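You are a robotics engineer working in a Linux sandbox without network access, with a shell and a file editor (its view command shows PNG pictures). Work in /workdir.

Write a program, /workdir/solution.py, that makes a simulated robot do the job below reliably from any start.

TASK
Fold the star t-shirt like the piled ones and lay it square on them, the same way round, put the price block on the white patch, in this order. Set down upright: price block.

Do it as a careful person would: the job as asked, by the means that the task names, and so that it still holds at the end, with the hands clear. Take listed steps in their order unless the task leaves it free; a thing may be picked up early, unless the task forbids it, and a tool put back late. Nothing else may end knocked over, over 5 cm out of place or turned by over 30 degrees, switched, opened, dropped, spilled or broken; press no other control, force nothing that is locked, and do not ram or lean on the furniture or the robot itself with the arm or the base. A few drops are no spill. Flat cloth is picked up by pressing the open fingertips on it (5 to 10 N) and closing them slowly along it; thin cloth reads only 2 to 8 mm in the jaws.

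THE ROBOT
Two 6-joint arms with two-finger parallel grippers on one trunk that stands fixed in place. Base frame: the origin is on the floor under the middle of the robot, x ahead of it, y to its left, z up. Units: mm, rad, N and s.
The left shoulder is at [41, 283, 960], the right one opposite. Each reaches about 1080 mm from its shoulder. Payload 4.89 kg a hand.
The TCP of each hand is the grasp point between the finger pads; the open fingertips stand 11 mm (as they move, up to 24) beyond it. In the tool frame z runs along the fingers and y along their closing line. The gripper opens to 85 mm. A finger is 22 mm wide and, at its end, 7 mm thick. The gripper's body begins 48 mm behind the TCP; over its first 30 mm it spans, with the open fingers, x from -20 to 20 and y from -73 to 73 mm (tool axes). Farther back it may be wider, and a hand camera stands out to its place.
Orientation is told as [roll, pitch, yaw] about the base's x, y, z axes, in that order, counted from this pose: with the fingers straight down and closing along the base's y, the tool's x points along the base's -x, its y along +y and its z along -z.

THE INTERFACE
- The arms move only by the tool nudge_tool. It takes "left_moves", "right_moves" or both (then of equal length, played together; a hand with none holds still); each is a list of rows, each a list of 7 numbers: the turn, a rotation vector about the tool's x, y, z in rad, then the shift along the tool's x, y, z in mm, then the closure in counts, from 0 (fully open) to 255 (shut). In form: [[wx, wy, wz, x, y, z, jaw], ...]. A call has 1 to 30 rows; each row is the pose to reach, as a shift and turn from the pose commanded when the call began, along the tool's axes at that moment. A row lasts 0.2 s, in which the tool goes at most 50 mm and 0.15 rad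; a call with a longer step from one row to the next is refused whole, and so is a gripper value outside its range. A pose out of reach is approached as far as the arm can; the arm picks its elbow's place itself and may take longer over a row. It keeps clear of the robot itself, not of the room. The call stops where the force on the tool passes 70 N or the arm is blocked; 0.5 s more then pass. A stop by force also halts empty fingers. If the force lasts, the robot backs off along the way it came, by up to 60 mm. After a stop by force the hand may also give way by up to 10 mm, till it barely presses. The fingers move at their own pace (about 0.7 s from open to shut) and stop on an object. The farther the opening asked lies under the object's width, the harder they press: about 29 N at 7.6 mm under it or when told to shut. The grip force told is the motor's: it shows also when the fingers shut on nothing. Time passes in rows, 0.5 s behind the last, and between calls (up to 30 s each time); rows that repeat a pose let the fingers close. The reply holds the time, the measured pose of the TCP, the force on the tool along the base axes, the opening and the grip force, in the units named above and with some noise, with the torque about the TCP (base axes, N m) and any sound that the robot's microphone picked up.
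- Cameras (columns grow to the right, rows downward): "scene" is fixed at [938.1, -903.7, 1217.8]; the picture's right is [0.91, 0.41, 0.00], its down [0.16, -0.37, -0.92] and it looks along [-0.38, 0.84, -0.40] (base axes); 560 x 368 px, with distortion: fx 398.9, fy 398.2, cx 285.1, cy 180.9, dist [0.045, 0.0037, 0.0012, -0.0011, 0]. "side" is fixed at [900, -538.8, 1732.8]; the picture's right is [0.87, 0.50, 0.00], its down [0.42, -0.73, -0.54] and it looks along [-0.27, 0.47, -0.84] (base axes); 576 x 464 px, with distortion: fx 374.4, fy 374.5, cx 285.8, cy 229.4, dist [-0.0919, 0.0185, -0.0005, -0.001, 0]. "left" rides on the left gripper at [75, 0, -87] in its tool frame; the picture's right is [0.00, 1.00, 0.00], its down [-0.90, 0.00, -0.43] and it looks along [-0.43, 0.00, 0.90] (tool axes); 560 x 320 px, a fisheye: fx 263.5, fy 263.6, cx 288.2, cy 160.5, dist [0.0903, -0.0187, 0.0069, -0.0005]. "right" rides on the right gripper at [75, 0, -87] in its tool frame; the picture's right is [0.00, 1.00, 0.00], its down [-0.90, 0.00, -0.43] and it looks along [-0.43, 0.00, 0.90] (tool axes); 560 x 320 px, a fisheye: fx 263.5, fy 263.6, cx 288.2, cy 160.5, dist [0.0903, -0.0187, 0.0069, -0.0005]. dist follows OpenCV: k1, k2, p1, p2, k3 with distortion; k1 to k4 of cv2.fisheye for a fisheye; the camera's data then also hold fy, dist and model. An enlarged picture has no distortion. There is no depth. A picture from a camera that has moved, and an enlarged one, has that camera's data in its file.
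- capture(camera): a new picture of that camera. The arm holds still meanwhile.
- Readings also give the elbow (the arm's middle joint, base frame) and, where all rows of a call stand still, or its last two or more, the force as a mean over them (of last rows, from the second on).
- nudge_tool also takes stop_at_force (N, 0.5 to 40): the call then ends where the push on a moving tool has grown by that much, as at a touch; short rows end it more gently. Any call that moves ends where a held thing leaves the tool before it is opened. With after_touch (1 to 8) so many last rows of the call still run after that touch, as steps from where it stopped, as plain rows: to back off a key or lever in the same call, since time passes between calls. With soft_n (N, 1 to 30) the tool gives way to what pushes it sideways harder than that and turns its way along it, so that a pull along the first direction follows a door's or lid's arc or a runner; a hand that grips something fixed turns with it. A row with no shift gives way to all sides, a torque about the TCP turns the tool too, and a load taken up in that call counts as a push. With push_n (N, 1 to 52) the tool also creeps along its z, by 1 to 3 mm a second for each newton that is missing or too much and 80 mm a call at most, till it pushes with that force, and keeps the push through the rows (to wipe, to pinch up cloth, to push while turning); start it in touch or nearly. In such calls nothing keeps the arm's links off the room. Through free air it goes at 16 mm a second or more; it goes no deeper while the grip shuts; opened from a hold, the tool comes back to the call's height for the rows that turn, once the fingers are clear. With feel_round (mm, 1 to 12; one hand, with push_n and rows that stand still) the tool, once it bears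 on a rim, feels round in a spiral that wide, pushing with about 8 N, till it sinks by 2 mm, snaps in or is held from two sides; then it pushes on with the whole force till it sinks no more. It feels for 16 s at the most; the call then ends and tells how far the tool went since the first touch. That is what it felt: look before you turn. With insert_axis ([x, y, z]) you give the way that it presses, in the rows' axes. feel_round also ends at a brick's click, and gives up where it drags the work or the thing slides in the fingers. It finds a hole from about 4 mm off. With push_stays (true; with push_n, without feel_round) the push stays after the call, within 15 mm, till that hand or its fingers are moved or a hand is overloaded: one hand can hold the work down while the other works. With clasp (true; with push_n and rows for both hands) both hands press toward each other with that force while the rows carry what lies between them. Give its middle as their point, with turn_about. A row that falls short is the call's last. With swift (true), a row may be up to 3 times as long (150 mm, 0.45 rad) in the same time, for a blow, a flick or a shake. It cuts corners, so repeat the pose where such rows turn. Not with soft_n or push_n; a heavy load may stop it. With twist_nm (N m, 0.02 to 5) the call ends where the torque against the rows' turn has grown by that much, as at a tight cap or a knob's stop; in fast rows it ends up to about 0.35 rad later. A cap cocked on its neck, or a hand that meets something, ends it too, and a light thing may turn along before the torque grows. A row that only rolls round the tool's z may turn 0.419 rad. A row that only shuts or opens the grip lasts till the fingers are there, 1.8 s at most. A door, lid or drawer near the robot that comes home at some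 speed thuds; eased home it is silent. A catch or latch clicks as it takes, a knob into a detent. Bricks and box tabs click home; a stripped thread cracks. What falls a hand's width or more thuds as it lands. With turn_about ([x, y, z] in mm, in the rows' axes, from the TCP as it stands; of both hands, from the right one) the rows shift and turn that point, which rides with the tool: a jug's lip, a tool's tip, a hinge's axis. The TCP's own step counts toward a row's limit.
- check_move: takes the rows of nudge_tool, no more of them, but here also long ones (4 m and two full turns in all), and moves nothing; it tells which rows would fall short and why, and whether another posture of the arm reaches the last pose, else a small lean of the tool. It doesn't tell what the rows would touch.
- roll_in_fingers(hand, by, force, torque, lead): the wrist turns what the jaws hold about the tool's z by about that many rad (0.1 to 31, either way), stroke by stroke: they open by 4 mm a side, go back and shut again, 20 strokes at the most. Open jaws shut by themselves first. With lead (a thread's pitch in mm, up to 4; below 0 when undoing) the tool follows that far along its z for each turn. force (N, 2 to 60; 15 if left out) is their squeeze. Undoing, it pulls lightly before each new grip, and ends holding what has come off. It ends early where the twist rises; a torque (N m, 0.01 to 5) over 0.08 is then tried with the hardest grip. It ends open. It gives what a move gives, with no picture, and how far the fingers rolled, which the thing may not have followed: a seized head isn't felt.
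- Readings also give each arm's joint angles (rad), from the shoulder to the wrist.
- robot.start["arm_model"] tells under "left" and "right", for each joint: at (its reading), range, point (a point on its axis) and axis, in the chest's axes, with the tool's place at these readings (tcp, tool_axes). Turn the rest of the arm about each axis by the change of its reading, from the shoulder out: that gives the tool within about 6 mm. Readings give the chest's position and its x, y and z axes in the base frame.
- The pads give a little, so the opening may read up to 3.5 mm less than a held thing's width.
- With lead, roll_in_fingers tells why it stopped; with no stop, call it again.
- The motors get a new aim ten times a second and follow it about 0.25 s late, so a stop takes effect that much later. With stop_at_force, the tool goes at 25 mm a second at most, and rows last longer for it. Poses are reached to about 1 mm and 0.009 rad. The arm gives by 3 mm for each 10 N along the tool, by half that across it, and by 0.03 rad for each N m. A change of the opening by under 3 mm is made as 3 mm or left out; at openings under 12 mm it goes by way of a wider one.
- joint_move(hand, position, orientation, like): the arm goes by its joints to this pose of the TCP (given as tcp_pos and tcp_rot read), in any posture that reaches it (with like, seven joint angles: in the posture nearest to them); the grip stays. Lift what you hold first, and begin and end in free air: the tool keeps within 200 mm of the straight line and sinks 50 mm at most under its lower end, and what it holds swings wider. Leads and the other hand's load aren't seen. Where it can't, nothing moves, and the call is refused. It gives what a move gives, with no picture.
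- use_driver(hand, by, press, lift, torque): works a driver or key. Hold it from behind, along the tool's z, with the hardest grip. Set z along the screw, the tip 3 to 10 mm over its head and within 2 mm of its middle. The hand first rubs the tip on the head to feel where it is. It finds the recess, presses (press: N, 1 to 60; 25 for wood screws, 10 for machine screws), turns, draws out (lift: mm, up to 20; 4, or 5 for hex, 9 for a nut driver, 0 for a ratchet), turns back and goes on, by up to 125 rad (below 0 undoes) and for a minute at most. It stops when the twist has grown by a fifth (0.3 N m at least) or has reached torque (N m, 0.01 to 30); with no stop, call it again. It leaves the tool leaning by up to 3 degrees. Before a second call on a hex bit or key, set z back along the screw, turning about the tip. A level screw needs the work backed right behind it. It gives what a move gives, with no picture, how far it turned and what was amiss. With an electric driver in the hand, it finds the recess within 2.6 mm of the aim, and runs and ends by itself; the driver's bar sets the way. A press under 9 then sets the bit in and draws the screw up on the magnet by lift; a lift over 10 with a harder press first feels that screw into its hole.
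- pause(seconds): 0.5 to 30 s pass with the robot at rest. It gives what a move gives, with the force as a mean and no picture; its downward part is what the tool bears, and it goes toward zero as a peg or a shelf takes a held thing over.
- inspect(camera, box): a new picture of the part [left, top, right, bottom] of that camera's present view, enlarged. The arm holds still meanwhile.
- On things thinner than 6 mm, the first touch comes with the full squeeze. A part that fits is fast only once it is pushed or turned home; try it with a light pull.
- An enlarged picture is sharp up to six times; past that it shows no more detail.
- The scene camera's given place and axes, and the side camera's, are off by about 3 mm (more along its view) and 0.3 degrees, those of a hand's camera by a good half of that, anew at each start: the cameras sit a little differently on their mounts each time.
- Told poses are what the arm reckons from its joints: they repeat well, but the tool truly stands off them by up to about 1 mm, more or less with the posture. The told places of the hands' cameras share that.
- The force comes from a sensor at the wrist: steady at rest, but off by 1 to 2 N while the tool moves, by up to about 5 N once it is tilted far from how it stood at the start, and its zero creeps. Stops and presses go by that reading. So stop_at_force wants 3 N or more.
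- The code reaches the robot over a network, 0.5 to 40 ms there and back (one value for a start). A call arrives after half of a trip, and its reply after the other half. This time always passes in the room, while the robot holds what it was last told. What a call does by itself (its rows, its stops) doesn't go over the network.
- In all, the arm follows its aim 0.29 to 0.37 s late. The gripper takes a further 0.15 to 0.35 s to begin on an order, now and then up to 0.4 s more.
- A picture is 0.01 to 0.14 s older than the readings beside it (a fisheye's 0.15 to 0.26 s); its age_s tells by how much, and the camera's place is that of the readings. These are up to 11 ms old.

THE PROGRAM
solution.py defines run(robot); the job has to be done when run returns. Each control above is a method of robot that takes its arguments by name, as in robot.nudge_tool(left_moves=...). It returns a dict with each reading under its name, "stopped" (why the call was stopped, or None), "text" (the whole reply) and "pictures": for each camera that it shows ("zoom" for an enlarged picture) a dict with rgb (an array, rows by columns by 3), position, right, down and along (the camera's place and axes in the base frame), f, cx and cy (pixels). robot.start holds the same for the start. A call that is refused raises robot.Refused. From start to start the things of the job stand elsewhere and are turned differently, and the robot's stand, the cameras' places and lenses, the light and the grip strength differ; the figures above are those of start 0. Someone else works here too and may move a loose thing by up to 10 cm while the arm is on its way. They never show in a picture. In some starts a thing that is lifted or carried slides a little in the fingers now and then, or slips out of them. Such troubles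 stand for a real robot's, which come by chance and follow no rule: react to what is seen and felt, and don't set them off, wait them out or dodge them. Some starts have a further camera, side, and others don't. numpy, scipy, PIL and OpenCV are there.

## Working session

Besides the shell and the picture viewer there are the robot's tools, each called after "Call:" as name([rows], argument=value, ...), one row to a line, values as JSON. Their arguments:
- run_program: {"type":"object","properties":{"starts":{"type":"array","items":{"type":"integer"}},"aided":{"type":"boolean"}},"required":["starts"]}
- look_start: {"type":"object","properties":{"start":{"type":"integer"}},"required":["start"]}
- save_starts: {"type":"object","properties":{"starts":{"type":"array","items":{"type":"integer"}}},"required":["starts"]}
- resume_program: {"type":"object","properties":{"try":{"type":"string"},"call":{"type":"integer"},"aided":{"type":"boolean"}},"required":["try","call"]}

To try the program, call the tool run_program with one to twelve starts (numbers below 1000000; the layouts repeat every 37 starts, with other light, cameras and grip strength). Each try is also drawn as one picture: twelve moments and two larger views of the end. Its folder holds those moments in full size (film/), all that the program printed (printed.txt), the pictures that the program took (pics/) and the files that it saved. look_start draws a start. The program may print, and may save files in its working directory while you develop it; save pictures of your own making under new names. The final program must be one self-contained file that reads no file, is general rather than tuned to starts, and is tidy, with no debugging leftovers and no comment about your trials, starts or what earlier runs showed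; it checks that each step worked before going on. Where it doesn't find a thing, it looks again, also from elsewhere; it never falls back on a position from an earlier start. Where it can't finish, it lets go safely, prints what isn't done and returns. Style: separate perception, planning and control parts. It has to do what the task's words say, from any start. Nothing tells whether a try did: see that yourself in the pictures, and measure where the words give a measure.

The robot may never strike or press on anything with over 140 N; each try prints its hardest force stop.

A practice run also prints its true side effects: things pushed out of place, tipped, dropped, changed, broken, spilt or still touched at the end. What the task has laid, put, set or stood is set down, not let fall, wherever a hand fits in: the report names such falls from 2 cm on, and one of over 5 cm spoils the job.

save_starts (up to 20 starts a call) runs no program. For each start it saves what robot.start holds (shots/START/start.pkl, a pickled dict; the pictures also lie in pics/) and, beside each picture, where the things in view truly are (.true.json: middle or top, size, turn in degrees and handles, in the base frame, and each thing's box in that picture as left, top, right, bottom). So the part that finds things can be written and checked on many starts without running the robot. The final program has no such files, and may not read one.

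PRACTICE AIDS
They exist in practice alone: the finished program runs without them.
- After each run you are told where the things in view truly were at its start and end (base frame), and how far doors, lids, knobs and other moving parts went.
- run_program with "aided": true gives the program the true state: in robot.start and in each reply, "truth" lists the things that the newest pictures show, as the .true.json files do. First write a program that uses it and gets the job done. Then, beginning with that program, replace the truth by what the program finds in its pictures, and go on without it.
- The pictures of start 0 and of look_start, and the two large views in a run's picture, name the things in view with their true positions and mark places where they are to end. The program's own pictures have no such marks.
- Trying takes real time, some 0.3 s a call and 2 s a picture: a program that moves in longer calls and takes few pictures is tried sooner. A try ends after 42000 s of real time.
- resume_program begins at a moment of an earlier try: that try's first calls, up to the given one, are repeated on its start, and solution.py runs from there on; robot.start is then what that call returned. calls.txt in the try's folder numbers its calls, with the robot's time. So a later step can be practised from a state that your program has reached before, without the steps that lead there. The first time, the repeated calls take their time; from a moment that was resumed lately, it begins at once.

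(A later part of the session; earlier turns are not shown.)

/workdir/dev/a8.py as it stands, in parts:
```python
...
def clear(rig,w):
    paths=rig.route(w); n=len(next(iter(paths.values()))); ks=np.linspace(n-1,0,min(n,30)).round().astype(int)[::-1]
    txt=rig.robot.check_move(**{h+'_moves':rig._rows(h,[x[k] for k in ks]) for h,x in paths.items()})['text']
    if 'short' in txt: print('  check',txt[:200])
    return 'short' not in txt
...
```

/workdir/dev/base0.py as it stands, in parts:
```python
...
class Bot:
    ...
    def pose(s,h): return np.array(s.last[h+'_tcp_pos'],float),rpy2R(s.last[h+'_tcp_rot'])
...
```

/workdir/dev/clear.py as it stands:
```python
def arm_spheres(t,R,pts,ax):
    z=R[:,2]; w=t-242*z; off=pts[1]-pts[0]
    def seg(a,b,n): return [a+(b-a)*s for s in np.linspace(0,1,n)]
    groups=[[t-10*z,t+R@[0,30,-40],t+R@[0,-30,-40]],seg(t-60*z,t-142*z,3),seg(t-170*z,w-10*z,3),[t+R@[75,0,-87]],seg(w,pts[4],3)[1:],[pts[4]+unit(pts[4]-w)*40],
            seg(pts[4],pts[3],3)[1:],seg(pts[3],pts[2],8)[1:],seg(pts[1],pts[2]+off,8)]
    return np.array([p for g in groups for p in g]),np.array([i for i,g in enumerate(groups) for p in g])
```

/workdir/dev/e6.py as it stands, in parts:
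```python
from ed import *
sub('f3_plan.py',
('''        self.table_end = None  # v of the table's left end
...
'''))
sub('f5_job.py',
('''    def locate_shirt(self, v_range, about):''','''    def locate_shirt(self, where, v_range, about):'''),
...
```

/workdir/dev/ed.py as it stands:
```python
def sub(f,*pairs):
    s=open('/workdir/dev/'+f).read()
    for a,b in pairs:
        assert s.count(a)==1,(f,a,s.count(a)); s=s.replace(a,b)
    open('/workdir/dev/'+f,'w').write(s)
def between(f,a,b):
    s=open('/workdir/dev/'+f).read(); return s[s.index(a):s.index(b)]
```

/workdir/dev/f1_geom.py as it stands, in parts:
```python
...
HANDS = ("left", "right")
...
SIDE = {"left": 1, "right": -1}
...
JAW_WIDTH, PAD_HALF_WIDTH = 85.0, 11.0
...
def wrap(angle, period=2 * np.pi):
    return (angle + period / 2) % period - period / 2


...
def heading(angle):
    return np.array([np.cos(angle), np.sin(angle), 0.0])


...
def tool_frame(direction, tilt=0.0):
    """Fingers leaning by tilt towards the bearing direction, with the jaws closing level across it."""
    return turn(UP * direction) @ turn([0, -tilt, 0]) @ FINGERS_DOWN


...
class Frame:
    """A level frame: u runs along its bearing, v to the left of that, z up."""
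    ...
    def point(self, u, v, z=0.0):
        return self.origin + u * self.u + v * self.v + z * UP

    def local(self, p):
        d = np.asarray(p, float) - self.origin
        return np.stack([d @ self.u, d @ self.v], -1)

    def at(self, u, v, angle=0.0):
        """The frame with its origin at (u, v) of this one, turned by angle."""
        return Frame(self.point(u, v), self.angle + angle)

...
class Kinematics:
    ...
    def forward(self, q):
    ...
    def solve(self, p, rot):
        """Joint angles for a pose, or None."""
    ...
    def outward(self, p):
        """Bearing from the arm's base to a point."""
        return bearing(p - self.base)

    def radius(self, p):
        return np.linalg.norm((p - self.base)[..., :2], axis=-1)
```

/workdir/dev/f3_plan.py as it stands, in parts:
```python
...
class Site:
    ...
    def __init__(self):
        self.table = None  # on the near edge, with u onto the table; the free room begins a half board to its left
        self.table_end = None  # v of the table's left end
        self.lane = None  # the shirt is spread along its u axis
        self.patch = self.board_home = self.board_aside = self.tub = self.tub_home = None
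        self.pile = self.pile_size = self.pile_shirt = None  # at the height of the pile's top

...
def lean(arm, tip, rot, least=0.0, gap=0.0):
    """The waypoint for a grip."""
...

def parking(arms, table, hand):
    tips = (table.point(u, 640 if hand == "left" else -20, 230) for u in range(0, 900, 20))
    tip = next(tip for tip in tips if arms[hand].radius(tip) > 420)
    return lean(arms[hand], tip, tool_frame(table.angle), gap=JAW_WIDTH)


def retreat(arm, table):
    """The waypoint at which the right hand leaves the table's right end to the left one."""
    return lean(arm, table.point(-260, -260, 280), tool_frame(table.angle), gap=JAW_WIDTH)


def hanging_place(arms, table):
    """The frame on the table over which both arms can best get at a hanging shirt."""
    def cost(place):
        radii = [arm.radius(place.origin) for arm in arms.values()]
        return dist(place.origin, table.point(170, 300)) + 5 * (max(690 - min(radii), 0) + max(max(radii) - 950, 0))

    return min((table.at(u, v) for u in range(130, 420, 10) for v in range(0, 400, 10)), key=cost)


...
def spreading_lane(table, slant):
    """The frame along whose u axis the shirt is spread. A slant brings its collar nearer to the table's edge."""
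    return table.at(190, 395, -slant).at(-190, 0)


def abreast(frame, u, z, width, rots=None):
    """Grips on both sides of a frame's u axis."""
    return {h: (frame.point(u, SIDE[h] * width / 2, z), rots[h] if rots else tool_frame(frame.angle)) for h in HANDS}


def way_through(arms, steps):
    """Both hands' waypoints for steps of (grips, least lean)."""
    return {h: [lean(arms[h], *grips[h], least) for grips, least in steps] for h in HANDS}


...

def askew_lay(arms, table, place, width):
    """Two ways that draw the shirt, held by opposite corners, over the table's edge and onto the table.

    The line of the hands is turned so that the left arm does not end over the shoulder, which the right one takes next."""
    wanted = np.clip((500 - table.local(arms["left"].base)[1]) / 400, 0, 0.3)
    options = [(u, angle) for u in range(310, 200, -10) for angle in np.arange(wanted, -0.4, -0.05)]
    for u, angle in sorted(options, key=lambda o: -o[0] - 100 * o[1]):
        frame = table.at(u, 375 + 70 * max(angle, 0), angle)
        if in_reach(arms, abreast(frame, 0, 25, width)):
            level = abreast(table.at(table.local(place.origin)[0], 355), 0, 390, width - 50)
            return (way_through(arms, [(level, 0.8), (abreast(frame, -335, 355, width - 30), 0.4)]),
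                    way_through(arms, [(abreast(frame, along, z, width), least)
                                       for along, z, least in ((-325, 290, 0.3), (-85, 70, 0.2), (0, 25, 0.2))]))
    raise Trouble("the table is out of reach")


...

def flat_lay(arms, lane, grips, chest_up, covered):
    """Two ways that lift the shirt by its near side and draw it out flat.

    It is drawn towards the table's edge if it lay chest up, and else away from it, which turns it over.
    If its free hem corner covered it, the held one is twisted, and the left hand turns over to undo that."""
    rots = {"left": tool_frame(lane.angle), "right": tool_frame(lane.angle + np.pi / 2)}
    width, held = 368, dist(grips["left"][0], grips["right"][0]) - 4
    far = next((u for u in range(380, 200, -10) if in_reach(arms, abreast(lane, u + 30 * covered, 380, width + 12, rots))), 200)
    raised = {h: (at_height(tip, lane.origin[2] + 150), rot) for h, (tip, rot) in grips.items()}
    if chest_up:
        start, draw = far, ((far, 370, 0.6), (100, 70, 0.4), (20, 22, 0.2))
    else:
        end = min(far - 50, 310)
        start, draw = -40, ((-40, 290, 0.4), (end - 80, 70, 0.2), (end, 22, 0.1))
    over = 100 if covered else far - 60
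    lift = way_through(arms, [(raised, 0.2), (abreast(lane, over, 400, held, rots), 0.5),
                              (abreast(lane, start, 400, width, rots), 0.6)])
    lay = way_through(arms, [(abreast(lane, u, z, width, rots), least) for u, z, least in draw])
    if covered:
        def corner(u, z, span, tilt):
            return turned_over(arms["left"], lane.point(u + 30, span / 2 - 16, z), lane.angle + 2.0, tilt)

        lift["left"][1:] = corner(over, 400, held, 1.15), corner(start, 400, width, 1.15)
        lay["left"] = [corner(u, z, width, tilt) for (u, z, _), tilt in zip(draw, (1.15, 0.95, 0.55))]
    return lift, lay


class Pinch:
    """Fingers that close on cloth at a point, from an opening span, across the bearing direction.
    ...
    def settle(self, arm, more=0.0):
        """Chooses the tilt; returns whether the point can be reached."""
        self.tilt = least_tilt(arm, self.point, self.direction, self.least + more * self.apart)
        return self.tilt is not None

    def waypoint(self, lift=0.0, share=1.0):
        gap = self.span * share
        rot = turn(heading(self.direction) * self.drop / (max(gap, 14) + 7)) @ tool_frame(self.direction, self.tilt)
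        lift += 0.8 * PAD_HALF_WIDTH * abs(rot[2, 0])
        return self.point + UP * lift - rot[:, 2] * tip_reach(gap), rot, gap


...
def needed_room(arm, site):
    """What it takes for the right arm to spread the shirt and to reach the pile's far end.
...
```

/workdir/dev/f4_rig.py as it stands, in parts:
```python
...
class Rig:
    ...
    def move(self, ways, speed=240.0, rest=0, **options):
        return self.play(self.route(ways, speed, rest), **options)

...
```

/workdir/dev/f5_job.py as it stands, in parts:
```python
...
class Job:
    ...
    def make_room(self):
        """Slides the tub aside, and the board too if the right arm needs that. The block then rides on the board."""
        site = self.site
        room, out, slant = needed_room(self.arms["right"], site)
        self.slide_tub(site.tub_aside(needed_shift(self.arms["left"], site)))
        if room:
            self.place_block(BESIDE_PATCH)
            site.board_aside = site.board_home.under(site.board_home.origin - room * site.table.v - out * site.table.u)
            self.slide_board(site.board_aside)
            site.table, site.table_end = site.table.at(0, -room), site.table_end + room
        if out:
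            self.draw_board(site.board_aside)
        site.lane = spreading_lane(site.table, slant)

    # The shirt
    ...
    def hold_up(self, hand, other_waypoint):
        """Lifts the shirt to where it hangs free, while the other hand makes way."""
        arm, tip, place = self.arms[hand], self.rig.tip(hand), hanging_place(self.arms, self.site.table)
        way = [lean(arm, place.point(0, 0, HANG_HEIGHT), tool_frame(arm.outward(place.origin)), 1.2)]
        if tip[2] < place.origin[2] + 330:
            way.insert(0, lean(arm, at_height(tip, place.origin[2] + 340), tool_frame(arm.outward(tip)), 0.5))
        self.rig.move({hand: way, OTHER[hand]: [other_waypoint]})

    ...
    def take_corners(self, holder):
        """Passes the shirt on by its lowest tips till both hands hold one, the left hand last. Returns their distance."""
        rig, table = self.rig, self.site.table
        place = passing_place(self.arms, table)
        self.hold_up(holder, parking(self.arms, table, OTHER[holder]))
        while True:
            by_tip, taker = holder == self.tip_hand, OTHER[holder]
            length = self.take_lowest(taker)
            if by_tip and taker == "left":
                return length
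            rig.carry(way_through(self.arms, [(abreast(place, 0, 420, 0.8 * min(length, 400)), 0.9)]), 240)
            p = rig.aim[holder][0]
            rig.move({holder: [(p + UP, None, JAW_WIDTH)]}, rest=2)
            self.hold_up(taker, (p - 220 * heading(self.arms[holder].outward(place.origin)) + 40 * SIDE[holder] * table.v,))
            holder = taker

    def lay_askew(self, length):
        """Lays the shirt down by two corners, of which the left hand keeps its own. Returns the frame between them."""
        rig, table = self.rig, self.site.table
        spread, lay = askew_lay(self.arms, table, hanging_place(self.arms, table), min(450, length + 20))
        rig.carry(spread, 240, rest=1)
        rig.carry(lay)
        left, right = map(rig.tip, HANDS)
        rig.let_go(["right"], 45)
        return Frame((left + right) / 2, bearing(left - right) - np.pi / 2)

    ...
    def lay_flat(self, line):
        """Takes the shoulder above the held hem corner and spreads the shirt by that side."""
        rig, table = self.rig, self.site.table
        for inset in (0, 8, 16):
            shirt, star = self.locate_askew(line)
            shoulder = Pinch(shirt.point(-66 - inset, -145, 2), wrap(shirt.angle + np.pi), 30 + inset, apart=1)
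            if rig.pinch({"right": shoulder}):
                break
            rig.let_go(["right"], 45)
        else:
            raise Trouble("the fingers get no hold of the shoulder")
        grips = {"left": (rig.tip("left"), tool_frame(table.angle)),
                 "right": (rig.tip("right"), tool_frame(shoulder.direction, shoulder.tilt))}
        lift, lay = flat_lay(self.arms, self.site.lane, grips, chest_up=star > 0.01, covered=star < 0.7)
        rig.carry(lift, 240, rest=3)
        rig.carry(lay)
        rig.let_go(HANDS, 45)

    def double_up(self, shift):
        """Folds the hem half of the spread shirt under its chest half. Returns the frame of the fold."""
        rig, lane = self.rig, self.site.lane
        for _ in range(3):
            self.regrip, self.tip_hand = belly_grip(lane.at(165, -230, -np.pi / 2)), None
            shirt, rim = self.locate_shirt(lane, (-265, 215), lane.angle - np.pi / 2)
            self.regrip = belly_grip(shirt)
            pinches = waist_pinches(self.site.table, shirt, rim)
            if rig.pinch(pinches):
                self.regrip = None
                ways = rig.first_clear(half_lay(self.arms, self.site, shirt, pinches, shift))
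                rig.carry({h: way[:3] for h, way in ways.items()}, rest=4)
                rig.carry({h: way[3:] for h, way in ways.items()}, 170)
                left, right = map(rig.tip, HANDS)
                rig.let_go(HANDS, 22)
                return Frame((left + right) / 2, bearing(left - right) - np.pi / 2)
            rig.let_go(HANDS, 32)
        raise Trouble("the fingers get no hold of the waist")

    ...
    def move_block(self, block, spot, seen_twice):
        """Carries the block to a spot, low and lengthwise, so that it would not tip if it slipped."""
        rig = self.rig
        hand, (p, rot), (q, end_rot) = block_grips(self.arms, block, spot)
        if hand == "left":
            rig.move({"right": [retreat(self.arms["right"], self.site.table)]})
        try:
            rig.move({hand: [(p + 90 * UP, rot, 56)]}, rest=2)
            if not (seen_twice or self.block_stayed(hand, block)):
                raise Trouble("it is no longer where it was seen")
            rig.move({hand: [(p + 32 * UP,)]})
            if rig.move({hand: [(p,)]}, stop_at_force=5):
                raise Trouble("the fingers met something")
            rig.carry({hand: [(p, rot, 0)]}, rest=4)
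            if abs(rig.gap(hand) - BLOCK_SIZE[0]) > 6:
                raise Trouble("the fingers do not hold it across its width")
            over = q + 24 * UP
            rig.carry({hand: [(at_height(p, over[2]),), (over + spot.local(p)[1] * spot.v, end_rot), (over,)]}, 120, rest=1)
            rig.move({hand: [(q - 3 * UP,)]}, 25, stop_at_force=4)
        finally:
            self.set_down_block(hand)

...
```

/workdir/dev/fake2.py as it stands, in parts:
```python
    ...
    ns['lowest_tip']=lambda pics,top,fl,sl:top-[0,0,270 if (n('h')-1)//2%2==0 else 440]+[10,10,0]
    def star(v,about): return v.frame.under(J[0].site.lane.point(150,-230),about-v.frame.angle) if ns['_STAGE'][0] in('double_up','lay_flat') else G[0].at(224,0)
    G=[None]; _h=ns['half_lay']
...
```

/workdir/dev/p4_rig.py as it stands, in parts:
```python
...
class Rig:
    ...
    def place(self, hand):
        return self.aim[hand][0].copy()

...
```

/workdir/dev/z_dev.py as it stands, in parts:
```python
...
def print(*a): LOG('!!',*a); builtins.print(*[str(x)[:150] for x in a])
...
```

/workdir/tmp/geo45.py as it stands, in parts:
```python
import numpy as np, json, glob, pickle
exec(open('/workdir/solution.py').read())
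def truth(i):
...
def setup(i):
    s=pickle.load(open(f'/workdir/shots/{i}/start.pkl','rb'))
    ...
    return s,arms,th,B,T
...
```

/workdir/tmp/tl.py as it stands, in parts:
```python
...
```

```bash
cd /workdir; cat > tmp/cl.py <<'E'
exec(open('/workdir/tmp/geo45.py').read().split("if __name__")[0]); exec(open('/workdir/dev/clear.py').read())
RAD=np.array([16,21,19,3,57,49,25,44,88.]); NM='fing body flange cam w23 w2 w12 fore upper'.split()
def clr(arms,pose):
    S=[]
    for h in HANDS:
        q=arms[h].solve(*pose[h][:2])
        if q is None: return (-999,h)
        S.append(arm_spheres(*arms[h].forward(q)))
    r=RAD[S[0][1]]; D=(np.linalg.norm(S[0][0][:,None]-S[1][0][None],axis=2)-r[:,None]-r[None]); i,j=np.unravel_index(D.argmin(),D.shape)
    return round(D.min()),NM[S[0][1][i]],NM[S[1][1][j]]
def show(arms,T,ways):
    for k in range(len(ways['left'])):
        print('  ',[(*T.local(ways[h][k][0]).round().astype(int).tolist(),round(ways[h][k][0][2]-740),round(float(np.arccos(-ways[h][k][1][2,2])),2)) for h in HANDS],clr(arms,{h:ways[h][k] for h in HANDS}))
if __name__=='__main__':
  for i in (8,32):
    s,arms,th,B,T=setup(i); T2=T.at(0,-150)
    for u,v,a in ((270,375,-0.35),(290,375,-0.45),(320,360,-0.6),(350,340,-0.8)):
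        fr=T2.at(u,v,a); print(i,u,v,a,'shoulder',T.local(fr.point(-235,30)).round(),round(arms['right'].radius(fr.point(-235,30))))
        for al,z,le,w in ((-150,390,0.6,400),(-335,355,0.4,420),(-325,290,0.3,450),(-200,180,0.25,450),(-85,70,0.2,450),(0,25,0.2,450)):
            try: show(arms,T,way_through(arms,[(abreast(fr,al,z,w),le)]))
            except Trouble as e: print('  ',e)
E
python3 tmp/cl.py
```

```text
8 270 375 -0.35 shoulder [ 60. 334.] 1018
   [(184, 464, 410, 0.6), (47, 85, 410, 0.6)] (102, 'upper', 'w2')
   [(18, 534, 377, 0.4), (-125, 139, 377, 0.4)] (-50, 'upper', 'cam')
   [(35, 546, 313, 0.3), (-119, 123, 313, 0.3)] (-104, 'upper', 'w23')
   [(153, 504, 203, 0.25), (-1, 81, 203, 0.25)] (111, 'upper', 'w23')
   [(263, 465, 94, 0.2), (107, 42, 93, 0.25)] (180, 'upper', 'w2')
   [(342, 436, 49, 0.2), (179, 12, 45, 0.6)] (204, 'upper', 'upper')
8 290 375 -0.45 shoulder [ 91. 354.] 1056
   [(228, 470, 410, 0.6), (55, 107, 410, 0.6)] (99, 'upper', 'w2')
   [(71, 557, 377, 0.4), (-112, 178, 377, 0.4)] (-108, 'upper', 'w23')
   [(89, 567, 313, 0.3), (-107, 161, 313, 0.3)] (-52, 'upper', 'w23')
   [(202, 514, 203, 0.25), (6, 108, 203, 0.25)] (100, 'upper', 'w23')
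   [(307, 464, 94, 0.2), (109, 58, 93, 0.3)] (166, 'upper', 'w2')
   [(383, 428, 49, 0.2), (179, 20, 45, 0.6)] (199, 'upper', 'upper')
8 320 360 -0.6 shoulder [143. 367.] 1107
   [(296, 460, 410, 0.6), (70, 126, 410, 0.6)] (100, 'upper', 'w2')
   [(153, 570, 377, 0.4), (-83, 222, 377, 0.4)] (-64, 'upper', 'w23')
   [(172, 577, 313, 0.3), (-82, 205, 313, 0.3)] (-22, 'upper', 'w23')
   [(276, 508, 203, 0.25), (22, 135, 203, 0.25)] (85, 'upper', 'w23')
   [(372, 444, 94, 0.2), (115, 71, 93, 0.35)] (156, 'upper', 'w2')
   [(442, 396, 49, 0.2), (180, 22, 45, 0.6)] (192, 'upper', 'upper')
8 350 340 -0.8 shoulder [208. 379.] 1171
   [(375, 437, 410, 0.6), (88, 154, 409, 0.65)] (86, 'upper', 'w23')
   [(258, 574, 377, 0.4), (-42, 280, 377, 0.4)] (-53, 'upper', 'w23')
   [(278, 578, 313, 0.3), (-44, 263, 313, 0.3)] (-34, 'upper', 'w23')
   [(366, 490, 203, 0.25), (44, 175, 203, 0.25)] (58, 'upper', 'w23')
   [(447, 408, 94, 0.2), (120, 92, 92, 0.4)] (137, 'upper', 'w23')
   [(507, 347, 49, 0.2), (175, 31, 45, 0.6)] (185, 'upper', 'upper')
32 270 375 -0.35 shoulder [ 60. 334.] 959
   [(184, 465, 410, 0.6), (47, 86, 410, 0.6)] (93, 'upper', 'upper')
   [(18, 535, 377, 0.4), (-125, 139, 377, 0.4)] (-999, 'left')
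   [(35, 546, 313, 0.3), (-119, 123, 313, 0.3)] (-73, 'upper', 'cam')
   [(153, 505, 203, 0.25), (-1, 81, 203, 0.25)] (120, 'upper', 'w23')
   [(263, 466, 94, 0.2), (108, 42, 94, 0.2)] (199, 'upper', 'w2')
   [(342, 437, 49, 0.2), (185, 13, 48, 0.35)] (218, 'upper', 'upper')
32 290 375 -0.45 shoulder [ 91. 354.] 997
   [(228, 471, 410, 0.6), (55, 107, 410, 0.6)] (109, 'upper', 'w2')
   [(71, 558, 377, 0.4), (-112, 178, 377, 0.4)] (-50, 'upper', 'cam')
   [(88, 567, 313, 0.3), (-107, 161, 313, 0.3)] (-99, 'upper', 'w23')
   [(202, 514, 203, 0.25), (6, 108, 203, 0.25)] (115, 'upper', 'w23')
   [(307, 465, 94, 0.2), (111, 59, 94, 0.2)] (187, 'upper', 'w2')
   [(383, 428, 49, 0.2), (184, 21, 48, 0.35)] (213, 'upper', 'upper')
32 320 360 -0.6 shoulder [143. 367.] 1049
   [(296, 461, 410, 0.6), (70, 126, 410, 0.6)] (118, 'upper', 'w2')
   [(153, 570, 377, 0.4), (-84, 222, 377, 0.4)] (-85, 'upper', 'w23')
   [(172, 578, 313, 0.3), (-82, 205, 313, 0.3)] (-27, 'upper', 'w23')
   [(276, 508, 203, 0.25), (22, 136, 203, 0.25)] (106, 'upper', 'w23')
   [(372, 444, 94, 0.2), (118, 71, 94, 0.2)] (175, 'upper', 'w2')
   [(442, 396, 49, 0.2), (185, 23, 48, 0.35)] (206, 'upper', 'upper')
32 350 340 -0.8 shoulder [208. 379.] 1112
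   [(375, 438, 410, 0.6), (89, 154, 410, 0.6)] (106, 'upper', 'w23')
   [(258, 575, 377, 0.4), (-42, 280, 377, 0.4)] (-46, 'upper', 'w23')
   [(278, 579, 313, 0.3), (-44, 263, 313, 0.3)] (-28, 'upper', 'cam')
   [(366, 490, 203, 0.25), (44, 175, 203, 0.25)] (79, 'upper', 'w23')
   [(447, 408, 94, 0.2), (125, 93, 94, 0.2)] (155, 'upper', 'w2')
   [(507, 348, 49, 0.2), (180, 32, 48, 0.35)] (201, 'upper', 'upper')
```

```bash
cd /workdir; cat > tmp/cl2.py <<'E'
exec(open('/workdir/tmp/cl.py').read().split("\nif __name__")[0])
for i in (8,32):
    s,arms,th,B,T=setup(i); T2=T.at(0,-150)
    fr=T2.at(290,375,-0.35)
    print(i)
    for le in (0,0.3):
      for al in (-325,-270):
        for sk in (0,60,120,180):
            f=Frame(fr.point(al,0)-sk*T.v,fr.angle)
            print(le,al,sk,end='')
            try: show(arms,T,way_through(arms,[(abreast(f,0,300,450),le)]))
            except Trouble as e: print('  ',e)
    lane=spreading_lane(T2,0.6 if i==8 else 0.45)
    grips={'left':(fr.point(0,225,25),tool_frame(T.angle)),'right':(fr.point(-235,30,25),tool_frame(T.angle+0.3,0.4))}
    for up,cov in ((1,0),(0,0),(1,1),(0,1)):
        print('flat',up,cov)
        try:
            a,b=flat_lay(arms,lane,grips,up,cov); show(arms,T,a); show(arms,T,b)
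        except Trouble as e: print(e)
E
python3 tmp/cl2.py
```

```text
8Traceback (most recent call last):
  File "/workdir/tmp/cl2.py", line 10, in <module>
    print(le,al,sk,end='')
    ~~~~~^^^^^^^^^^^^^^^^^
TypeError: print() got an unexpected keyword argument 'end'
```

```bash
cd /workdir; rm -f log.txt; sed -i "s#exec(open('/workdir/solution.py').read())#exec(''.join(open(f'/workdir/dev/{f}.py').read() for f in 'f1_geom f2_see f3_plan f4_rig f5_job'.split()))#" tmp/geo45.py; python3 tmp/cl2.py
```

```text
8
0 -325 0   [(62, 548, 324, 0.0), (-92, 125, 324, 0.0)] (-4, 'upper', 'w2')
0 -325 60   [(62, 488, 324, 0.0), (-92, 65, 324, 0.0)] (66, 'upper', 'w2')
0 -325 120   [(62, 428, 324, 0.0), (-92, 5, 324, 0.0)] (127, 'upper', 'upper')
0 -325 180   [(62, 368, 324, 0.0), (-92, -55, 324, 0.0)] (156, 'upper', 'upper')
0 -270 0   [(114, 529, 324, 0.0), (-41, 106, 324, 0.0)] (62, 'upper', 'w2')
0 -270 60   [(114, 469, 324, 0.0), (-41, 46, 324, 0.0)] (124, 'upper', 'w2')
0 -270 120   [(114, 409, 324, 0.0), (-41, -14, 324, 0.0)] (164, 'upper', 'upper')
0 -270 180   [(114, 349, 324, 0.0), (-41, -74, 324, 0.0)] (192, 'upper', 'upper')
0.3 -325 0   [(55, 546, 323, 0.3), (-99, 123, 323, 0.3)] (-69, 'upper', 'w2')
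0.3 -325 60   [(55, 487, 323, 0.3), (-99, 63, 323, 0.3)] (-6, 'upper', 'w2')
0.3 -325 120   [(55, 428, 323, 0.3), (-99, 4, 323, 0.3)] (84, 'upper', 'w2')
0.3 -325 180   [(55, 370, 323, 0.3), (-99, -56, 323, 0.3)] (126, 'upper', 'upper')
0.3 -270 0   [(107, 527, 323, 0.3), (-48, 104, 323, 0.3)] (23, 'upper', 'w2')
0.3 -270 60   [(106, 469, 323, 0.3), (-48, 45, 323, 0.3)] (86, 'upper', 'w2')
0.3 -270 120   [(106, 410, 323, 0.3), (-48, -15, 323, 0.3)] (125, 'upper', 'upper')
0.3 -270 180   [(107, 351, 323, 0.3), (-48, -74, 323, 0.3)] (156, 'upper', 'upper')
flat 1 0
   [(362, 436, 174, 0.2), (67, 329, 170, 0.6)] (-61, 'upper', 'w23')
   [(346, 315, 421, 0.5), (168, 60, 414, 0.95)] (184, 'upper', 'w2')
   [(413, 309, 420, 0.6), (197, 0, 411, 1.1)] (220, 'upper', 'upper')
   [(413, 309, 390, 0.6), (198, 0, 382, 1.05)] (221, 'upper', 'upper')
   [(210, 448, 92, 0.4), (3, 141, 92, 0.4)] (85, 'upper', 'w23')
   [(149, 492, 46, 0.2), (-59, 187, 46, 0.2)] (35, 'upper', 'w23')
flat 0 0
   [(362, 436, 174, 0.2), (67, 329, 170, 0.6)] (-61, 'upper', 'w23')
   [(346, 315, 421, 0.5), (168, 60, 414, 0.95)] (184, 'upper', 'w2')
   [(91, 524, 420, 0.6), (-116, 217, 420, 0.6)] (-91, 'upper', 'w2')
   [(95, 525, 312, 0.4), (-112, 219, 312, 0.4)] (-98, 'upper', 'w23')
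   [(314, 381, 94, 0.2), (104, 75, 93, 0.3)] (151, 'upper', 'w2')
   [(382, 335, 46, 0.1), (165, 29, 42, 0.55)] (187, 'upper', 'upper')
flat 1 1
   [(362, 436, 174, 0.2), (67, 329, 170, 0.6)] (-61, 'upper', 'w23')
   [(220, 412, 410, 1.15), (20, 168, 421, 0.5)] (105, 'upper', 'w23')
   [(421, 315, 410, 1.15), (174, 17, 414, 0.95)] (228, 'upper', 'w23')
   [(421, 315, 380, 1.15), (175, 17, 385, 0.9)] (225, 'upper', 'w23')
   [(239, 437, 84, 0.95), (3, 141, 92, 0.4)] (102, 'upper', 'w23')
   [(171, 475, 42, 0.55), (-59, 187, 46, 0.2)] (45, 'upper', 'w23')
flat 0 1
   [(362, 436, 174, 0.2), (67, 329, 170, 0.6)] (-61, 'upper', 'w23')
   [(220, 412, 410, 1.15), (20, 168, 421, 0.5)] (105, 'upper', 'w23')
   [(124, 518, 410, 1.15), (-116, 217, 420, 0.6)] (57, 'upper', 'fing')
   [(124, 518, 300, 1.15), (-112, 219, 312, 0.4)] (47, 'upper', 'fing')
   [(313, 386, 84, 0.95), (81, 92, 94, 0.2)] (144, 'upper', 'w23')
   [(378, 334, 42, 0.55), (143, 46, 44, 0.4)] (185, 'upper', 'w2')
32
0 -325 0   [(62, 548, 324, 0.0), (-92, 125, 324, 0.0)] (-14, 'upper', 'w2')
0 -325 60   [(62, 488, 324, 0.0), (-92, 65, 324, 0.0)] (80, 'upper', 'w2')
0 -325 120   [(62, 428, 324, 0.0), (-92, 5, 324, 0.0)] (128, 'upper', 'upper')
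0 -325 180   [(62, 368, 324, 0.0), (-92, -55, 324, 0.0)] (178, 'upper', 'upper')
0 -270 0   [(114, 529, 324, 0.0), (-41, 106, 324, 0.0)] (70, 'upper', 'w2')
0 -270 60   [(114, 469, 324, 0.0), (-41, 46, 324, 0.0)] (130, 'upper', 'upper')
0 -270 120   [(114, 409, 324, 0.0), (-41, -14, 324, 0.0)] (158, 'upper', 'upper')
0 -270 180   [(114, 349, 324, 0.0), (-41, -74, 324, 0.0)] (204, 'upper', 'upper')
0.3 -325 0   [(55, 546, 323, 0.3), (-99, 123, 323, 0.3)] (-75, 'upper', 'w23')
0.3 -325 60   [(55, 488, 323, 0.3), (-99, 63, 323, 0.3)] (-18, 'upper', 'w2')
0.3 -325 120   [(55, 429, 323, 0.3), (-99, 4, 323, 0.3)] (92, 'upper', 'w2')
0.3 -325 180   [(55, 371, 323, 0.3), (-100, -55, 323, 0.3)] (139, 'upper', 'upper')
0.3 -270 0   [(106, 528, 323, 0.3), (-48, 104, 323, 0.3)] (2, 'upper', 'w2')
0.3 -270 60   [(106, 469, 323, 0.3), (-48, 45, 323, 0.3)] (91, 'upper', 'w2')
0.3 -270 120   [(107, 411, 323, 0.3), (-48, -15, 323, 0.3)] (126, 'upper', 'upper')
0.3 -270 180   [(107, 352, 323, 0.3), (-48, -74, 323, 0.3)] (172, 'upper', 'upper')
flat 1 0
a place is out of reach
flat 0 0
a place is out of reach
flat 1 1
a place is out of reach
flat 0 1
a place is out of reach
```

```bash
cd /workdir; cat > tmp/cl3.py <<'E'
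exec(open('/workdir/tmp/cl.py').read().split("\nif __name__")[0])
for i in (8,32):
    s,arms,th,B,T=setup(i)
    for room in (150,200):
      T2=T.at(0,-room)
      for a in (-0.15,-0.25,-0.35):
        u=next(u for u in range(330,100,-5) if arms['right'].radius(T2.at(u,375,a).point(0,-225))<1065)
        fr=T2.at(u,375,a); sh=fr.point(-240,28,2); L=lean(arms['left'],fr.point(0,225,25),tool_frame(fr.angle),0)
        out=[]
        for d in (0,0.3,0.6,0.9):
            p=Pinch(sh,fr.angle+0.71+d,30,apart=1)
            out.append((round(p.tilt,2),clr(arms,{'left':L,'right':p.waypoint()})[0]) if p.settle(arms['right']) else None)
        print(i,room,a,u,T.local(sh).round(),str(out).replace('np.float64',''))
E
python3 tmp/cl3.py; grep -h "table's end\|white patch" runs/0*_start*/log.txt | head -0; python3 - <<'E'
import glob,re,numpy as np
exec(open('/workdir/tmp/geo45.py').read().split("if __name__")[0])
seen={}
for f in sorted(glob.glob('/workdir/runs/0*_start*/log.txt')):
    i=int(f.split('start')[1].split('/')[0].split('_')[0])%37
    m=re.search(r"seek the table's end \((\[[^\]]*\])",open(f).read())
    if m: seen.setdefault(i,[]).append(round(setup(i)[4].local(np.array(eval(m.group(1))))[1]))
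print({k:v[-1] for k,v in sorted(seen.items())})
E
```

```text
8 150 -0.15 245 [ 12. 289.] [((0.2), -29), ((0.2), -16), ((0.25), 3), ((0.35), 33)]
8 150 -0.25 265 [ 39. 312.] [((0.35), -35), ((0.35), -12), ((0.4), 14), ((0.55), 57)]
8 150 -0.35 290 [ 74. 334.] [((0.55), -33), ((0.55), -2), ((0.6), 36), ((0.95), 126)]
8 200 -0.15 250 [ 17. 239.] [((0.15), 11), ((0.15), 20), ((0.2), 36), ((0.25), 53)]
8 200 -0.25 275 [ 49. 262.] [((0.3), 7), ((0.3), 26), ((0.35), 50), ((0.5), 92)]
8 200 -0.35 295 [ 79. 284.] [((0.45), 3), ((0.45), 29), ((0.5), 61), ((0.7), 118)]
32 150 -0.15 295 [ 62. 289.] [((0.15), 3), ((0.15), 12), ((0.2), 28), ((0.3), 55)]
32 150 -0.25 320 [ 94. 312.] [((0.3), -1), ((0.3), 18), ((0.35), 42), ((0.5), 84)]
32 150 -0.35 330 [114. 334.] [((0.45), -10), ((0.45), 17), ((0.5), 49), ((0.65), 97)]
32 200 -0.15 300 [ 67. 239.] [((0.1), 41), ((0.1), 47), ((0.1), 53), ((0.15), 66)]
32 200 -0.25 320 [ 94. 262.] [((0.2), 34), ((0.25), 51), ((0.3), 72), ((0.4), 102)]
32 200 -0.35 330 [114. 284.] [((0.35), 24), ((0.35), 46), ((0.4), 72), ((0.5), 107)]
{0: 863, 1: 883, 2: 856, 3: 884, 4: 883, 5: 860, 6: 868, 7: 849, 9: 884, 10: 873, 11: 879, 12: 843, 13: 879, 14: 897, 15: 849, 16: 883, 17: 874, 18: 859, 19: 849, 20: 885, 21: 891, 22: 871, 23: 883, 24: 880, 26: 856, 28: 876, 29: 892, 33: 890, 34: 880, 35: 900, 36: 900}
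```

```bash
cd /workdir/dev; cat > e7.py <<'E'
from ed import *
sub('f3_plan.py',
(between('f3_plan.py','def parking(','def hanging_place('),'''def parking(arms, table, hand):
    """The waypoint at which a hand waits: over the table's edge, unless that is too near to its arm's base or too far."""
    base = table.local(arms[hand].base)[0]
    tip = table.point(np.clip(0, base + 380, base + 650), 640 if hand == "left" else -20, 230)
    return lean(arms[hand], tip, tool_frame(table.angle), gap=JAW_WIDTH)


'''),
('''        self.lane = None  # the shirt is spread along its u axis
''','''        self.slant = 0.0  # by how much the shirt is spread with its collar turned towards the table's edge
'''),
('''The frame along whose u axis the shirt is spread. A slant brings its collar nearer to the table's edge.''','''The frame along whose u axis the shirt is spread.'''),
('''def way_through(arms, steps):
    """Both hands' waypoints for steps of (grips, least lean)."""
    return {h: [lean(arms[h], *grips[h], least) for grips, least in steps] for h in HANDS}
''','''def way_through(arms, steps, cramped=False):
    """Both hands' waypoints for steps of (grips, least lean). Cramped hands lean only as far as their reach needs."""
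    return {h: [lean(arms[h], *grips[h], 0.0 if cramped else least) for grips, least in steps] for h in HANDS}
'''),
('def askew_lay(arms, table, place, width):','def askew_lay(arms, table, place, width, cramped):'),
('''abreast(frame, -335, 355, width - 30), 0.4)]),
                    way_through(arms, [(abreast(frame, along, z, width), least)
                                       for along, z, least in ((-325, 290, 0.3), (-85, 70, 0.2), (0, 25, 0.2))]))''',
'''abreast(frame, start - 10, 355, width - 30), 0.4)], cramped),
                    way_through(arms, [(abreast(frame, along, z, width), least)
                                       for along, z, least in ((start, 290, 0.3), (-85, 70, 0.2), (0, 25, 0.2))], cramped))'''),
('''    wanted = np.clip((500''','''    start = -285 if cramped else -325
    wanted = np.clip((500'''),
('def flat_lay(arms, lane, grips,','def flat_lay(arms, table, slant, grips,'),
('''    rots = {"left": tool_frame(lane.angle), "right": tool_frame(lane.angle + np.pi / 2)}
''','''    lane = spreading_lane(table, slant)
    rots = {"left": tool_frame(lane.angle), "right": tool_frame(table.angle + np.pi / 2, 0.6 * slant)}
'''),
('(abreast(lane, start, 400, width, rots), 0.6)])','(abreast(lane, start, 400, width, rots), 0.6)], slant > 0)'),
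('least) for u, z, least in draw])','least) for u, z, least in draw], slant > 0)'),
)
sub('f5_job.py',
('room, out, slant = needed_room(','room, out, site.slant = needed_room('),
('''        site.lane = spreading_lane(site.table, slant)
''',''),
('''        if hand == "left":
            rig.move({"right": [retreat(self.arms["right"], self.site.table)]})
''',''),
('''            self.hold_up(taker, (p - 220 * heading(self.arms[holder].outward(place.origin)) + 40 * SIDE[holder] * table.v,))
''','''            back = min(220, self.arms[holder].radius(p) - 390) * heading(self.arms[holder].outward(place.origin))
            self.hold_up(taker, (p - back + 40 * SIDE[holder] * table.v,))
'''),
('min(450, length + 20))','min(450, length + 20), self.site.slant > 0)'),
('''        rig, table = self.rig, self.site.table
        for inset in (0, 8, 16):''','''        rig, table, slant = self.rig, self.site.table, self.site.slant
        for inset in (0, 8, 16):'''),
('wrap(shirt.angle + np.pi), 30','wrap(shirt.angle + np.pi + slant), 30'),
('flat_lay(self.arms, self.site.lane, grips','flat_lay(self.arms, table, slant, grips'),
('rig, lane = self.rig, self.site.lane','rig, lane = self.rig, spreading_lane(self.site.table, self.site.slant)'),
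)
sub('fake2.py',("J[0].site.lane.point","ns['spreading_lane'](J[0].site.table,J[0].site.slant).point"))
E
python3 e7.py; ./build.sh f1_geom.py f2_see.py f3_plan.py f4_rig.py f5_job.py z_dev.py; cd ..; export NB=14; python3 dev/fake2.py 8 32;  STAR=0 python3 dev/fake2.py 8 32; STAR=0.5 python3 dev/fake2.py 8 32;  python3 tmp/tl.py tmp/fake/x_start8 120 210
```

```text
built
8 t 201.8 cpu 5 bad 8 [(36.1, 'near', -21), (40.8, 'near', -15), (41.7, 'near', 4), (42.4, 'near', 4), (43.9, 'near', -60), (47.6, 'near', -23), (49.3, 'near', -31), (50.8, 'near', 5)] ['push -148 0.2 l 76.0', 'draw -70 0.15', 'draw -63 0.15', "{'right': 0.34}", 'draw 70 0.15', 'draw 52 0.15', 'push 148 0.15 l 76.0'] ['The shirt is taken up anew: a place is out of reach.', 'Not done: folding the shirt, as it did not come out right.'] 
32 t 204.0 cpu 17 bad 14 [(36.1, 'near', -41), (40.6, 'near', -51), (41.5, 'near', -2), (42.2, 'near', -2), (43.7, 'near', -37), (46.8, 'near', 1), (48.5, 'near', -6), (126.0, 'near', 14), (145.2, 'near', -101), (148.1, 'near', -76), (149.2, 'near', -48), (151.5, 'near', -65), (153.0, 'near', -91), (154.5, 'near', -110)] ['push -150 0.2 l 76.0', 'draw -70 0.15', "{'right': 0.28}", 'draw 62 0.15', 'push 150 0.1 l 76.0'] ['The shirt is taken up anew: the arms find no clear way.', 'Not done: folding the shirt, as it did not come out right.'] 
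8 t 201.2 cpu 5 bad 8 [(36.1, 'near', -21), (40.8, 'near', -15), (41.7, 'near', 4), (42.4, 'near', 4), (43.9, 'near', -60), (47.6, 'near', -23), (49.3, 'near', -31), (50.8, 'near', 5)] ['push -148 0.2 l 76.0', 'draw -70 0.15', 'draw -63 0.15', "{'right': 0.34}", 'draw 70 0.15', 'draw 52 0.15', 'push 148 0.15 l 76.0'] ['The shirt is taken up anew: the cloth is out of reach.', 'Not done: folding the shirt, as it did not come out right.'] 
32 t 205.6 cpu 16 bad 14 [(36.1, 'near', -41), (40.6, 'near', -51), (41.5, 'near', -2), (42.2, 'near', -2), (43.7, 'near', -37), (46.8, 'near', 1), (48.5, 'near', -6), (126.0, 'near', 14), (146.8, 'near', -101), (149.7, 'near', -76), (150.8, 'near', -48), (153.1, 'near', -65), (154.6, 'near', -91), (156.1, 'near', -110)] ['push -150 0.2 l 76.0', 'draw -70 0.15', "{'right': 0.28}", 'draw 62 0.15', 'push 150 0.1 l 76.0'] ['The shirt is taken up anew: the arms find no clear way.', 'Not done: folding the shirt, as it did not come out right.'] 
8 t 201.6 cpu 5 bad 8 [(36.1, 'near', -21), (40.8, 'near', -15), (41.7, 'near', 4), (42.4, 'near', 4), (43.9, 'near', -60), (47.6, 'near', -23), (49.3, 'near', -31), (50.8, 'near', 5)] ['push -148 0.2 l 76.0', 'draw -70 0.15', 'draw -63 0.15', "{'right': 0.34}", 'draw 70 0.15', 'draw 52 0.15', 'push 148 0.15 l 76.0'] ['The shirt is taken up anew: the cloth is out of reach.', 'Not done: folding the shirt, as it did not come out right.'] 
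32 t 205.8 cpu 16 bad 14 [(36.1, 'near', -41), (40.6, 'near', -51), (41.5, 'near', -2), (42.2, 'near', -2), (43.7, 'near', -37), (46.8, 'near', 1), (48.5, 'near', -6), (126.0, 'near', 14), (147.0, 'near', -101), (149.9, 'near', -76), (151.0, 'near', -48), (153.3, 'near', -65), (154.8, 'near', -91), (156.3, 'near', -110)] ['push -150 0.2 l 76.0', 'draw -70 0.15', "{'right': 0.28}", 'draw 62 0.15', 'push 150 0.1 l 76.0'] ['The shirt is taken up anew: the arms find no clear way.', 'Not done: folding the shirt, as it did not come out right.'] 
  t=120.3 n=6 l:(27,29,210) g85.0 
  t=122.2 n=7 l:(143,-128,194) g54.0 
  t=123.1 n=2 l:(143,-128,194) g2.5 
== lay_askew
  t=127.4 n=19 l:(85,524,379) g4.0 r:(-61,128,379) g4.0 
  t=130.5 n=13 l:(368,436,49) g4.0 r:(197,11,43) g4.0 
  t=132.8 n=9 r:(176,8,165) g45.0 
== lay_flat
tilts {'right': 0.34}
  t=135.1 n=9 r:(1,210,336) g85.0 
seek the shirt 
  check short 5
  check short 5
  check short 5
  check short 7
  t=137.2 n=8 r:(75,305,92) g29.999999999999996 
  t=138.3 n=3 r:(75,305,22) g29.999999999999996 
  t=140.6 n=9 r:(73,303,24) F[0, 0, 5]g4.0 
  t=142.1 n=5 r:(73,303,48) g4.0 
pinch True {'right': 0.9}
The shirt is taken up anew: a place is out of reach.
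Not done: folding the shirt, as it did not come out right.
Not done: placing the price block, which comes after the shirt.
== put_down
  t=144.4 n=9 r:(61,286,165) g59.99999999999999 
  t=149.9 n=25 l:(118,-112,629) g4.0 r:(-190,-170,241) g85.0 
  t=155.0 n=23 l:(130,240,64) g4.0 
  t=157.3 n=9 l:(130,240,192) g59.99999999999999 
== draw_board
tilts draw 70 0.15
  t=159.4 n=8 l:(134,490,241) g85.0 r:(-130,-151,35) g66.0 
  t=160.1 n=1 r:(-130,-151,20) g66.0 
  t=161.0 n=2 r:(-44,-149,20) g66.0 
  t=163.3 n=9 r:(-47,-150,146) g66.0 
  t=164.8 n=5 l:(134,490,241) g85.0 r:(-9,-150,208) g85.0 
seek the white patch ([659, 169, 748], 46.0)
tilts draw 52 0.15
  t=166.3 n=5 l:(134,490,241) g85.0 r:(-60,-150,35) g66.0 
  t=167.0 n=1 r:(-60,-150,20) g66.0 
  t=167.9 n=2 r:(8,-148,20) g66.0 
  t=170.2 n=9 r:(4,-149,146) g66.0 
  t=171.5 n=4 l:(134,490,241) g85.0 r:(18,-148,207) g85.0 
seek the white patch ([695, 207, 748], 46.0)
== slide_board
  t=173.0 n=5 l:(134,490,241) g85.0 r:(47,-253,295) g85.0 
seek the price block ([751, 153, 748], 46.0)
tilts push 148 0.15 l 76.0
  t=177.3 n=19 l:(196,-295,55) g76.0 r:(-190,-170,241) g85.0 
  t=178.0 n=1 l:(196,-295,15) g76.0 touch 
  t=179.5 n=5 l:(204,-130,15) g76.0 
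  t=180.2 n=1 l:(204,-145,18) g76.0 
  t=182.3 n=8 l:(204,-149,142) g76.0 
  t=186.0 n=16 l:(134,490,241) g85.0 r:(19,-3,204) g85.0 
seek the white patch ([589, 309, 748], 46.0)
== return_tub
  t=188.5 n=10 l:(230,635,561) g85.0 r:(-190,-170,241) g85.0 
seek the tub ([129, 971, 740], 45.0)
  t=191.0 n=10 l:(192,660,112) g34.0 
  t=191.7 n=1 l:(192,660,72) g34.0 
  t=193.0 n=4 l:(192,660,71) g4.0 
  t=194.7 n=6 l:(163,504,72) g4.0 
  t=197.0 n=9 l:(159,505,205) g29.999999999999996 
  t=199.7 n=11 l:(230,635,561) g85.0 r:(-190,-170,241) g85.0 
seek the tub ([241, 859, 740], 32.0)
== withdraw
  t=201.8 n=8 l:(134,490,241) g85.0 r:(-190,-170,241) g85.0 
```

```bash
cd /workdir; python3 tmp/tl.py tmp/fake/x_start32 120 156 | grep -v check; cat > tmp/cl4.py <<'E'
exec(open('/workdir/tmp/cl.py').read().split("\nif __name__")[0])
for i,sl in ((8,0.6),(32,0.45),(32,0.3)):
    s,arms,th,B,T=setup(i); T2=T.at(0,-150); lane=spreading_lane(T2,sl)
    sh=lane.at(150,-230,-np.pi/2)
    L,R=sh.point(-221,143,3),sh.point(-221,-130,3); print(i,sl,T.local(L).round(),T.local(R).round())
    for lt in (0,0.3,0.6,-0.3):
      out=[]
      for rt in (0,0.3,0.6,0.9,1.1):
        a,b=Pinch(L,lane.angle,32,tilt=lt),Pinch(R,lane.angle,32,tilt=rt)
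        out.append((round(b.tilt,2),*clr(arms,{'left':a.waypoint(),'right':b.waypoint()})) if a.settle(arms['left']) and b.settle(arms['right']) else None)
      print(lt,str(out).replace('np.float64',''))
    for d in (0.6,1.0,1.57):
      out=[]
      for rt in (0,0.3,0.6,0.9):
        a,b=Pinch(L,lane.angle,32),Pinch(R,lane.angle+d,32,tilt=rt)
        out.append((round(b.tilt,2),*clr(arms,{'left':a.waypoint(),'right':b.waypoint()})) if a.settle(arms['left']) and b.settle(arms['right']) else None)
      print('d',d,str(out).replace('np.float64',''))
E
python3 tmp/cl4.py
```

```text
  t=121.2 n=13 l:(365,443,49) g4.0 r:(239,5,43) g4.0 
  t=123.5 n=9 r:(219,4,167) g45.0 
== lay_flat
tilts {'right': 0.28}
  t=126.0 n=10 r:(20,210,368) g85.0 
seek the shirt 
  t=127.9 n=7 r:(93,293,95) g29.999999999999996 
  t=129.0 n=3 r:(93,293,25) g29.999999999999996 
  t=131.3 n=9 r:(92,292,28) F[0, 0, 5]g4.0 
  t=132.8 n=5 r:(92,292,52) g4.0 
pinch True {'right': 0.3}
  t=136.5 n=16 l:(423,337,424) g4.0 r:(242,-3,410) g4.0 
  t=139.8 n=14 l:(117,484,46) g4.0 r:(-43,147,45) g4.0 
  t=142.1 n=9 l:(117,484,177) g45.0 r:(-43,139,175) g45.0 
== double_up
  t=145.2 n=13 l:(207,218,591) g85.0 r:(-145,-170,241) g85.0 
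seek the star [([549, 292, 740], -70.8), '']
flat hem -435.0 [array([-221., 141.]), array([-221., -124.])]
  t=148.1 n=12 l:(277,193,95) g32.0 r:(23,315,93) g32.0 
  t=149.2 n=3 l:(277,193,25) g32.0 r:(23,315,23) g32.0 
  t=151.5 n=9 l:(277,193,27) g4.0 r:(21,316,25) F[0, 0, 5]g4.0 
  t=153.0 n=5 l:(277,193,51) g4.0 r:(21,316,49) g4.0 
pinch True {'left': 0.0, 'right': 0.9}
The shirt is taken up anew: the arms find no clear way.
Not done: folding the shirt, as it did not come out right.
Not done: placing the price block, which comes after the shirt.
== put_down
  t=154.5 n=5 r:(-4,328,71) g59.99999999999999 
8 0.6 [270. 179.] [ 45. 334.]
0 [None, None, None, None, None]
0.3 [None, None, None, None, None]
0.6 [None, None, None, None, None]
-0.3 [None, None, None, None, None]
d 0.6 [((0.5), -36, 'upper', 'w2'), ((0.5), -36, 'upper', 'w2'), ((0.6), -35, 'upper', 'w2'), ((0.9), -22, 'upper', 'w23')]
d 1.0 [((0.4), -12, 'upper', 'w2'), ((0.4), -12, 'upper', 'w2'), ((0.6), -4, 'upper', 'w23'), ((0.9), 11, 'upper', 'w23')]
d 1.57 [((0.45), 30, 'upper', 'w2'), ((0.45), 30, 'upper', 'w2'), ((0.6), 51, 'upper', 'w23'), ((0.9), 102, 'upper', 'w23')]
32 0.45 [279. 192.] [ 33. 311.]
0 [((0.15), -30, 'upper', 'w2'), ((0.3), -50, 'upper', 'w2'), ((0.6), -72, 'upper', 'w23'), ((0.9), -49, 'upper', 'w23'), ((1.1), -9, 'upper', 'w23')]
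0.3 [((0.15), -30, 'upper', 'w2'), ((0.3), -52, 'upper', 'w2'), ((0.6), -75, 'upper', 'w23'), ((0.9), -50, 'upper', 'w23'), ((1.1), -9, 'upper', 'w23')]
0.6 [((0.15), -44, 'upper', 'w2'), ((0.3), -60, 'upper', 'w2'), ((0.6), -78, 'upper', 'w23'), ((0.9), -52, 'upper', 'w23'), ((1.1), -10, 'upper', 'w23')]
-0.3 [((0.15), -39, 'upper', 'w2'), ((0.3), -54, 'upper', 'w2'), ((0.6), -70, 'upper', 'w23'), ((0.9), -48, 'upper', 'w23'), ((1.1), -8, 'upper', 'w23')]
d 0.6 [((0.1), -17, 'upper', 'w2'), ((0.3), -22, 'upper', 'w23'), ((0.6), -22, 'upper', 'w23'), ((0.9), -12, 'upper', 'w23')]
d 1.0 [((0.1), -10, 'upper', 'w2'), ((0.3), 2, 'upper', 'w23'), ((0.6), 23, 'upper', 'w23'), ((0.9), 54, 'upper', 'w23')]
d 1.57 [((0.1), -1, 'upper', 'w2'), ((0.3), 30, 'upper', 'w23'), ((0.6), 82, 'upper', 'w23'), ((0.9), 142, 'upper', 'w23')]
32 0.3 [286. 206.] [ 25. 287.]
0 [((0.0), -6, 'upper', 'w2'), ((0.3), -37, 'upper', 'w23'), ((0.6), -59, 'upper', 'w23'), ((0.9), -53, 'upper', 'w23'), ((1.1), -16, 'upper', 'flange')]
0.3 [((0.0), -5, 'upper', 'w2'), ((0.3), -37, 'upper', 'w23'), ((0.6), -59, 'upper', 'w23'), ((0.9), -53, 'upper', 'w23'), ((1.1), -16, 'upper', 'flange')]
0.6 [((0.0), -48, 'w2', 'body'), ((0.3), -43, 'upper', 'w23'), ((0.6), -59, 'upper', 'w23'), ((0.9), -53, 'upper', 'w23'), ((1.1), -16, 'upper', 'flange')]
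-0.3 [((0.0), -15, 'upper', 'w2'), ((0.3), -42, 'upper', 'w23'), ((0.6), -59, 'upper', 'w23'), ((0.9), -53, 'upper', 'w23'), ((1.1), -16, 'upper', 'flange')]
d 0.6 [((0.0), -6, 'upper', 'w2'), ((0.3), -4, 'upper', 'w23'), ((0.6), 5, 'upper', 'w23'), ((0.9), 26, 'upper', 'w23')]
d 1.0 [((0.0), -6, 'upper', 'w2'), ((0.3), 21, 'upper', 'w23'), ((0.6), 55, 'upper', 'w23'), ((0.9), 94, 'upper', 'w23')]
d 1.57 [((0.0), -6, 'upper', 'w2'), ((0.3), 46, 'upper', 'w23'), ((0.6), 106, 'upper', 'w23'), ((0.9), 167, 'upper', 'w23')]
```

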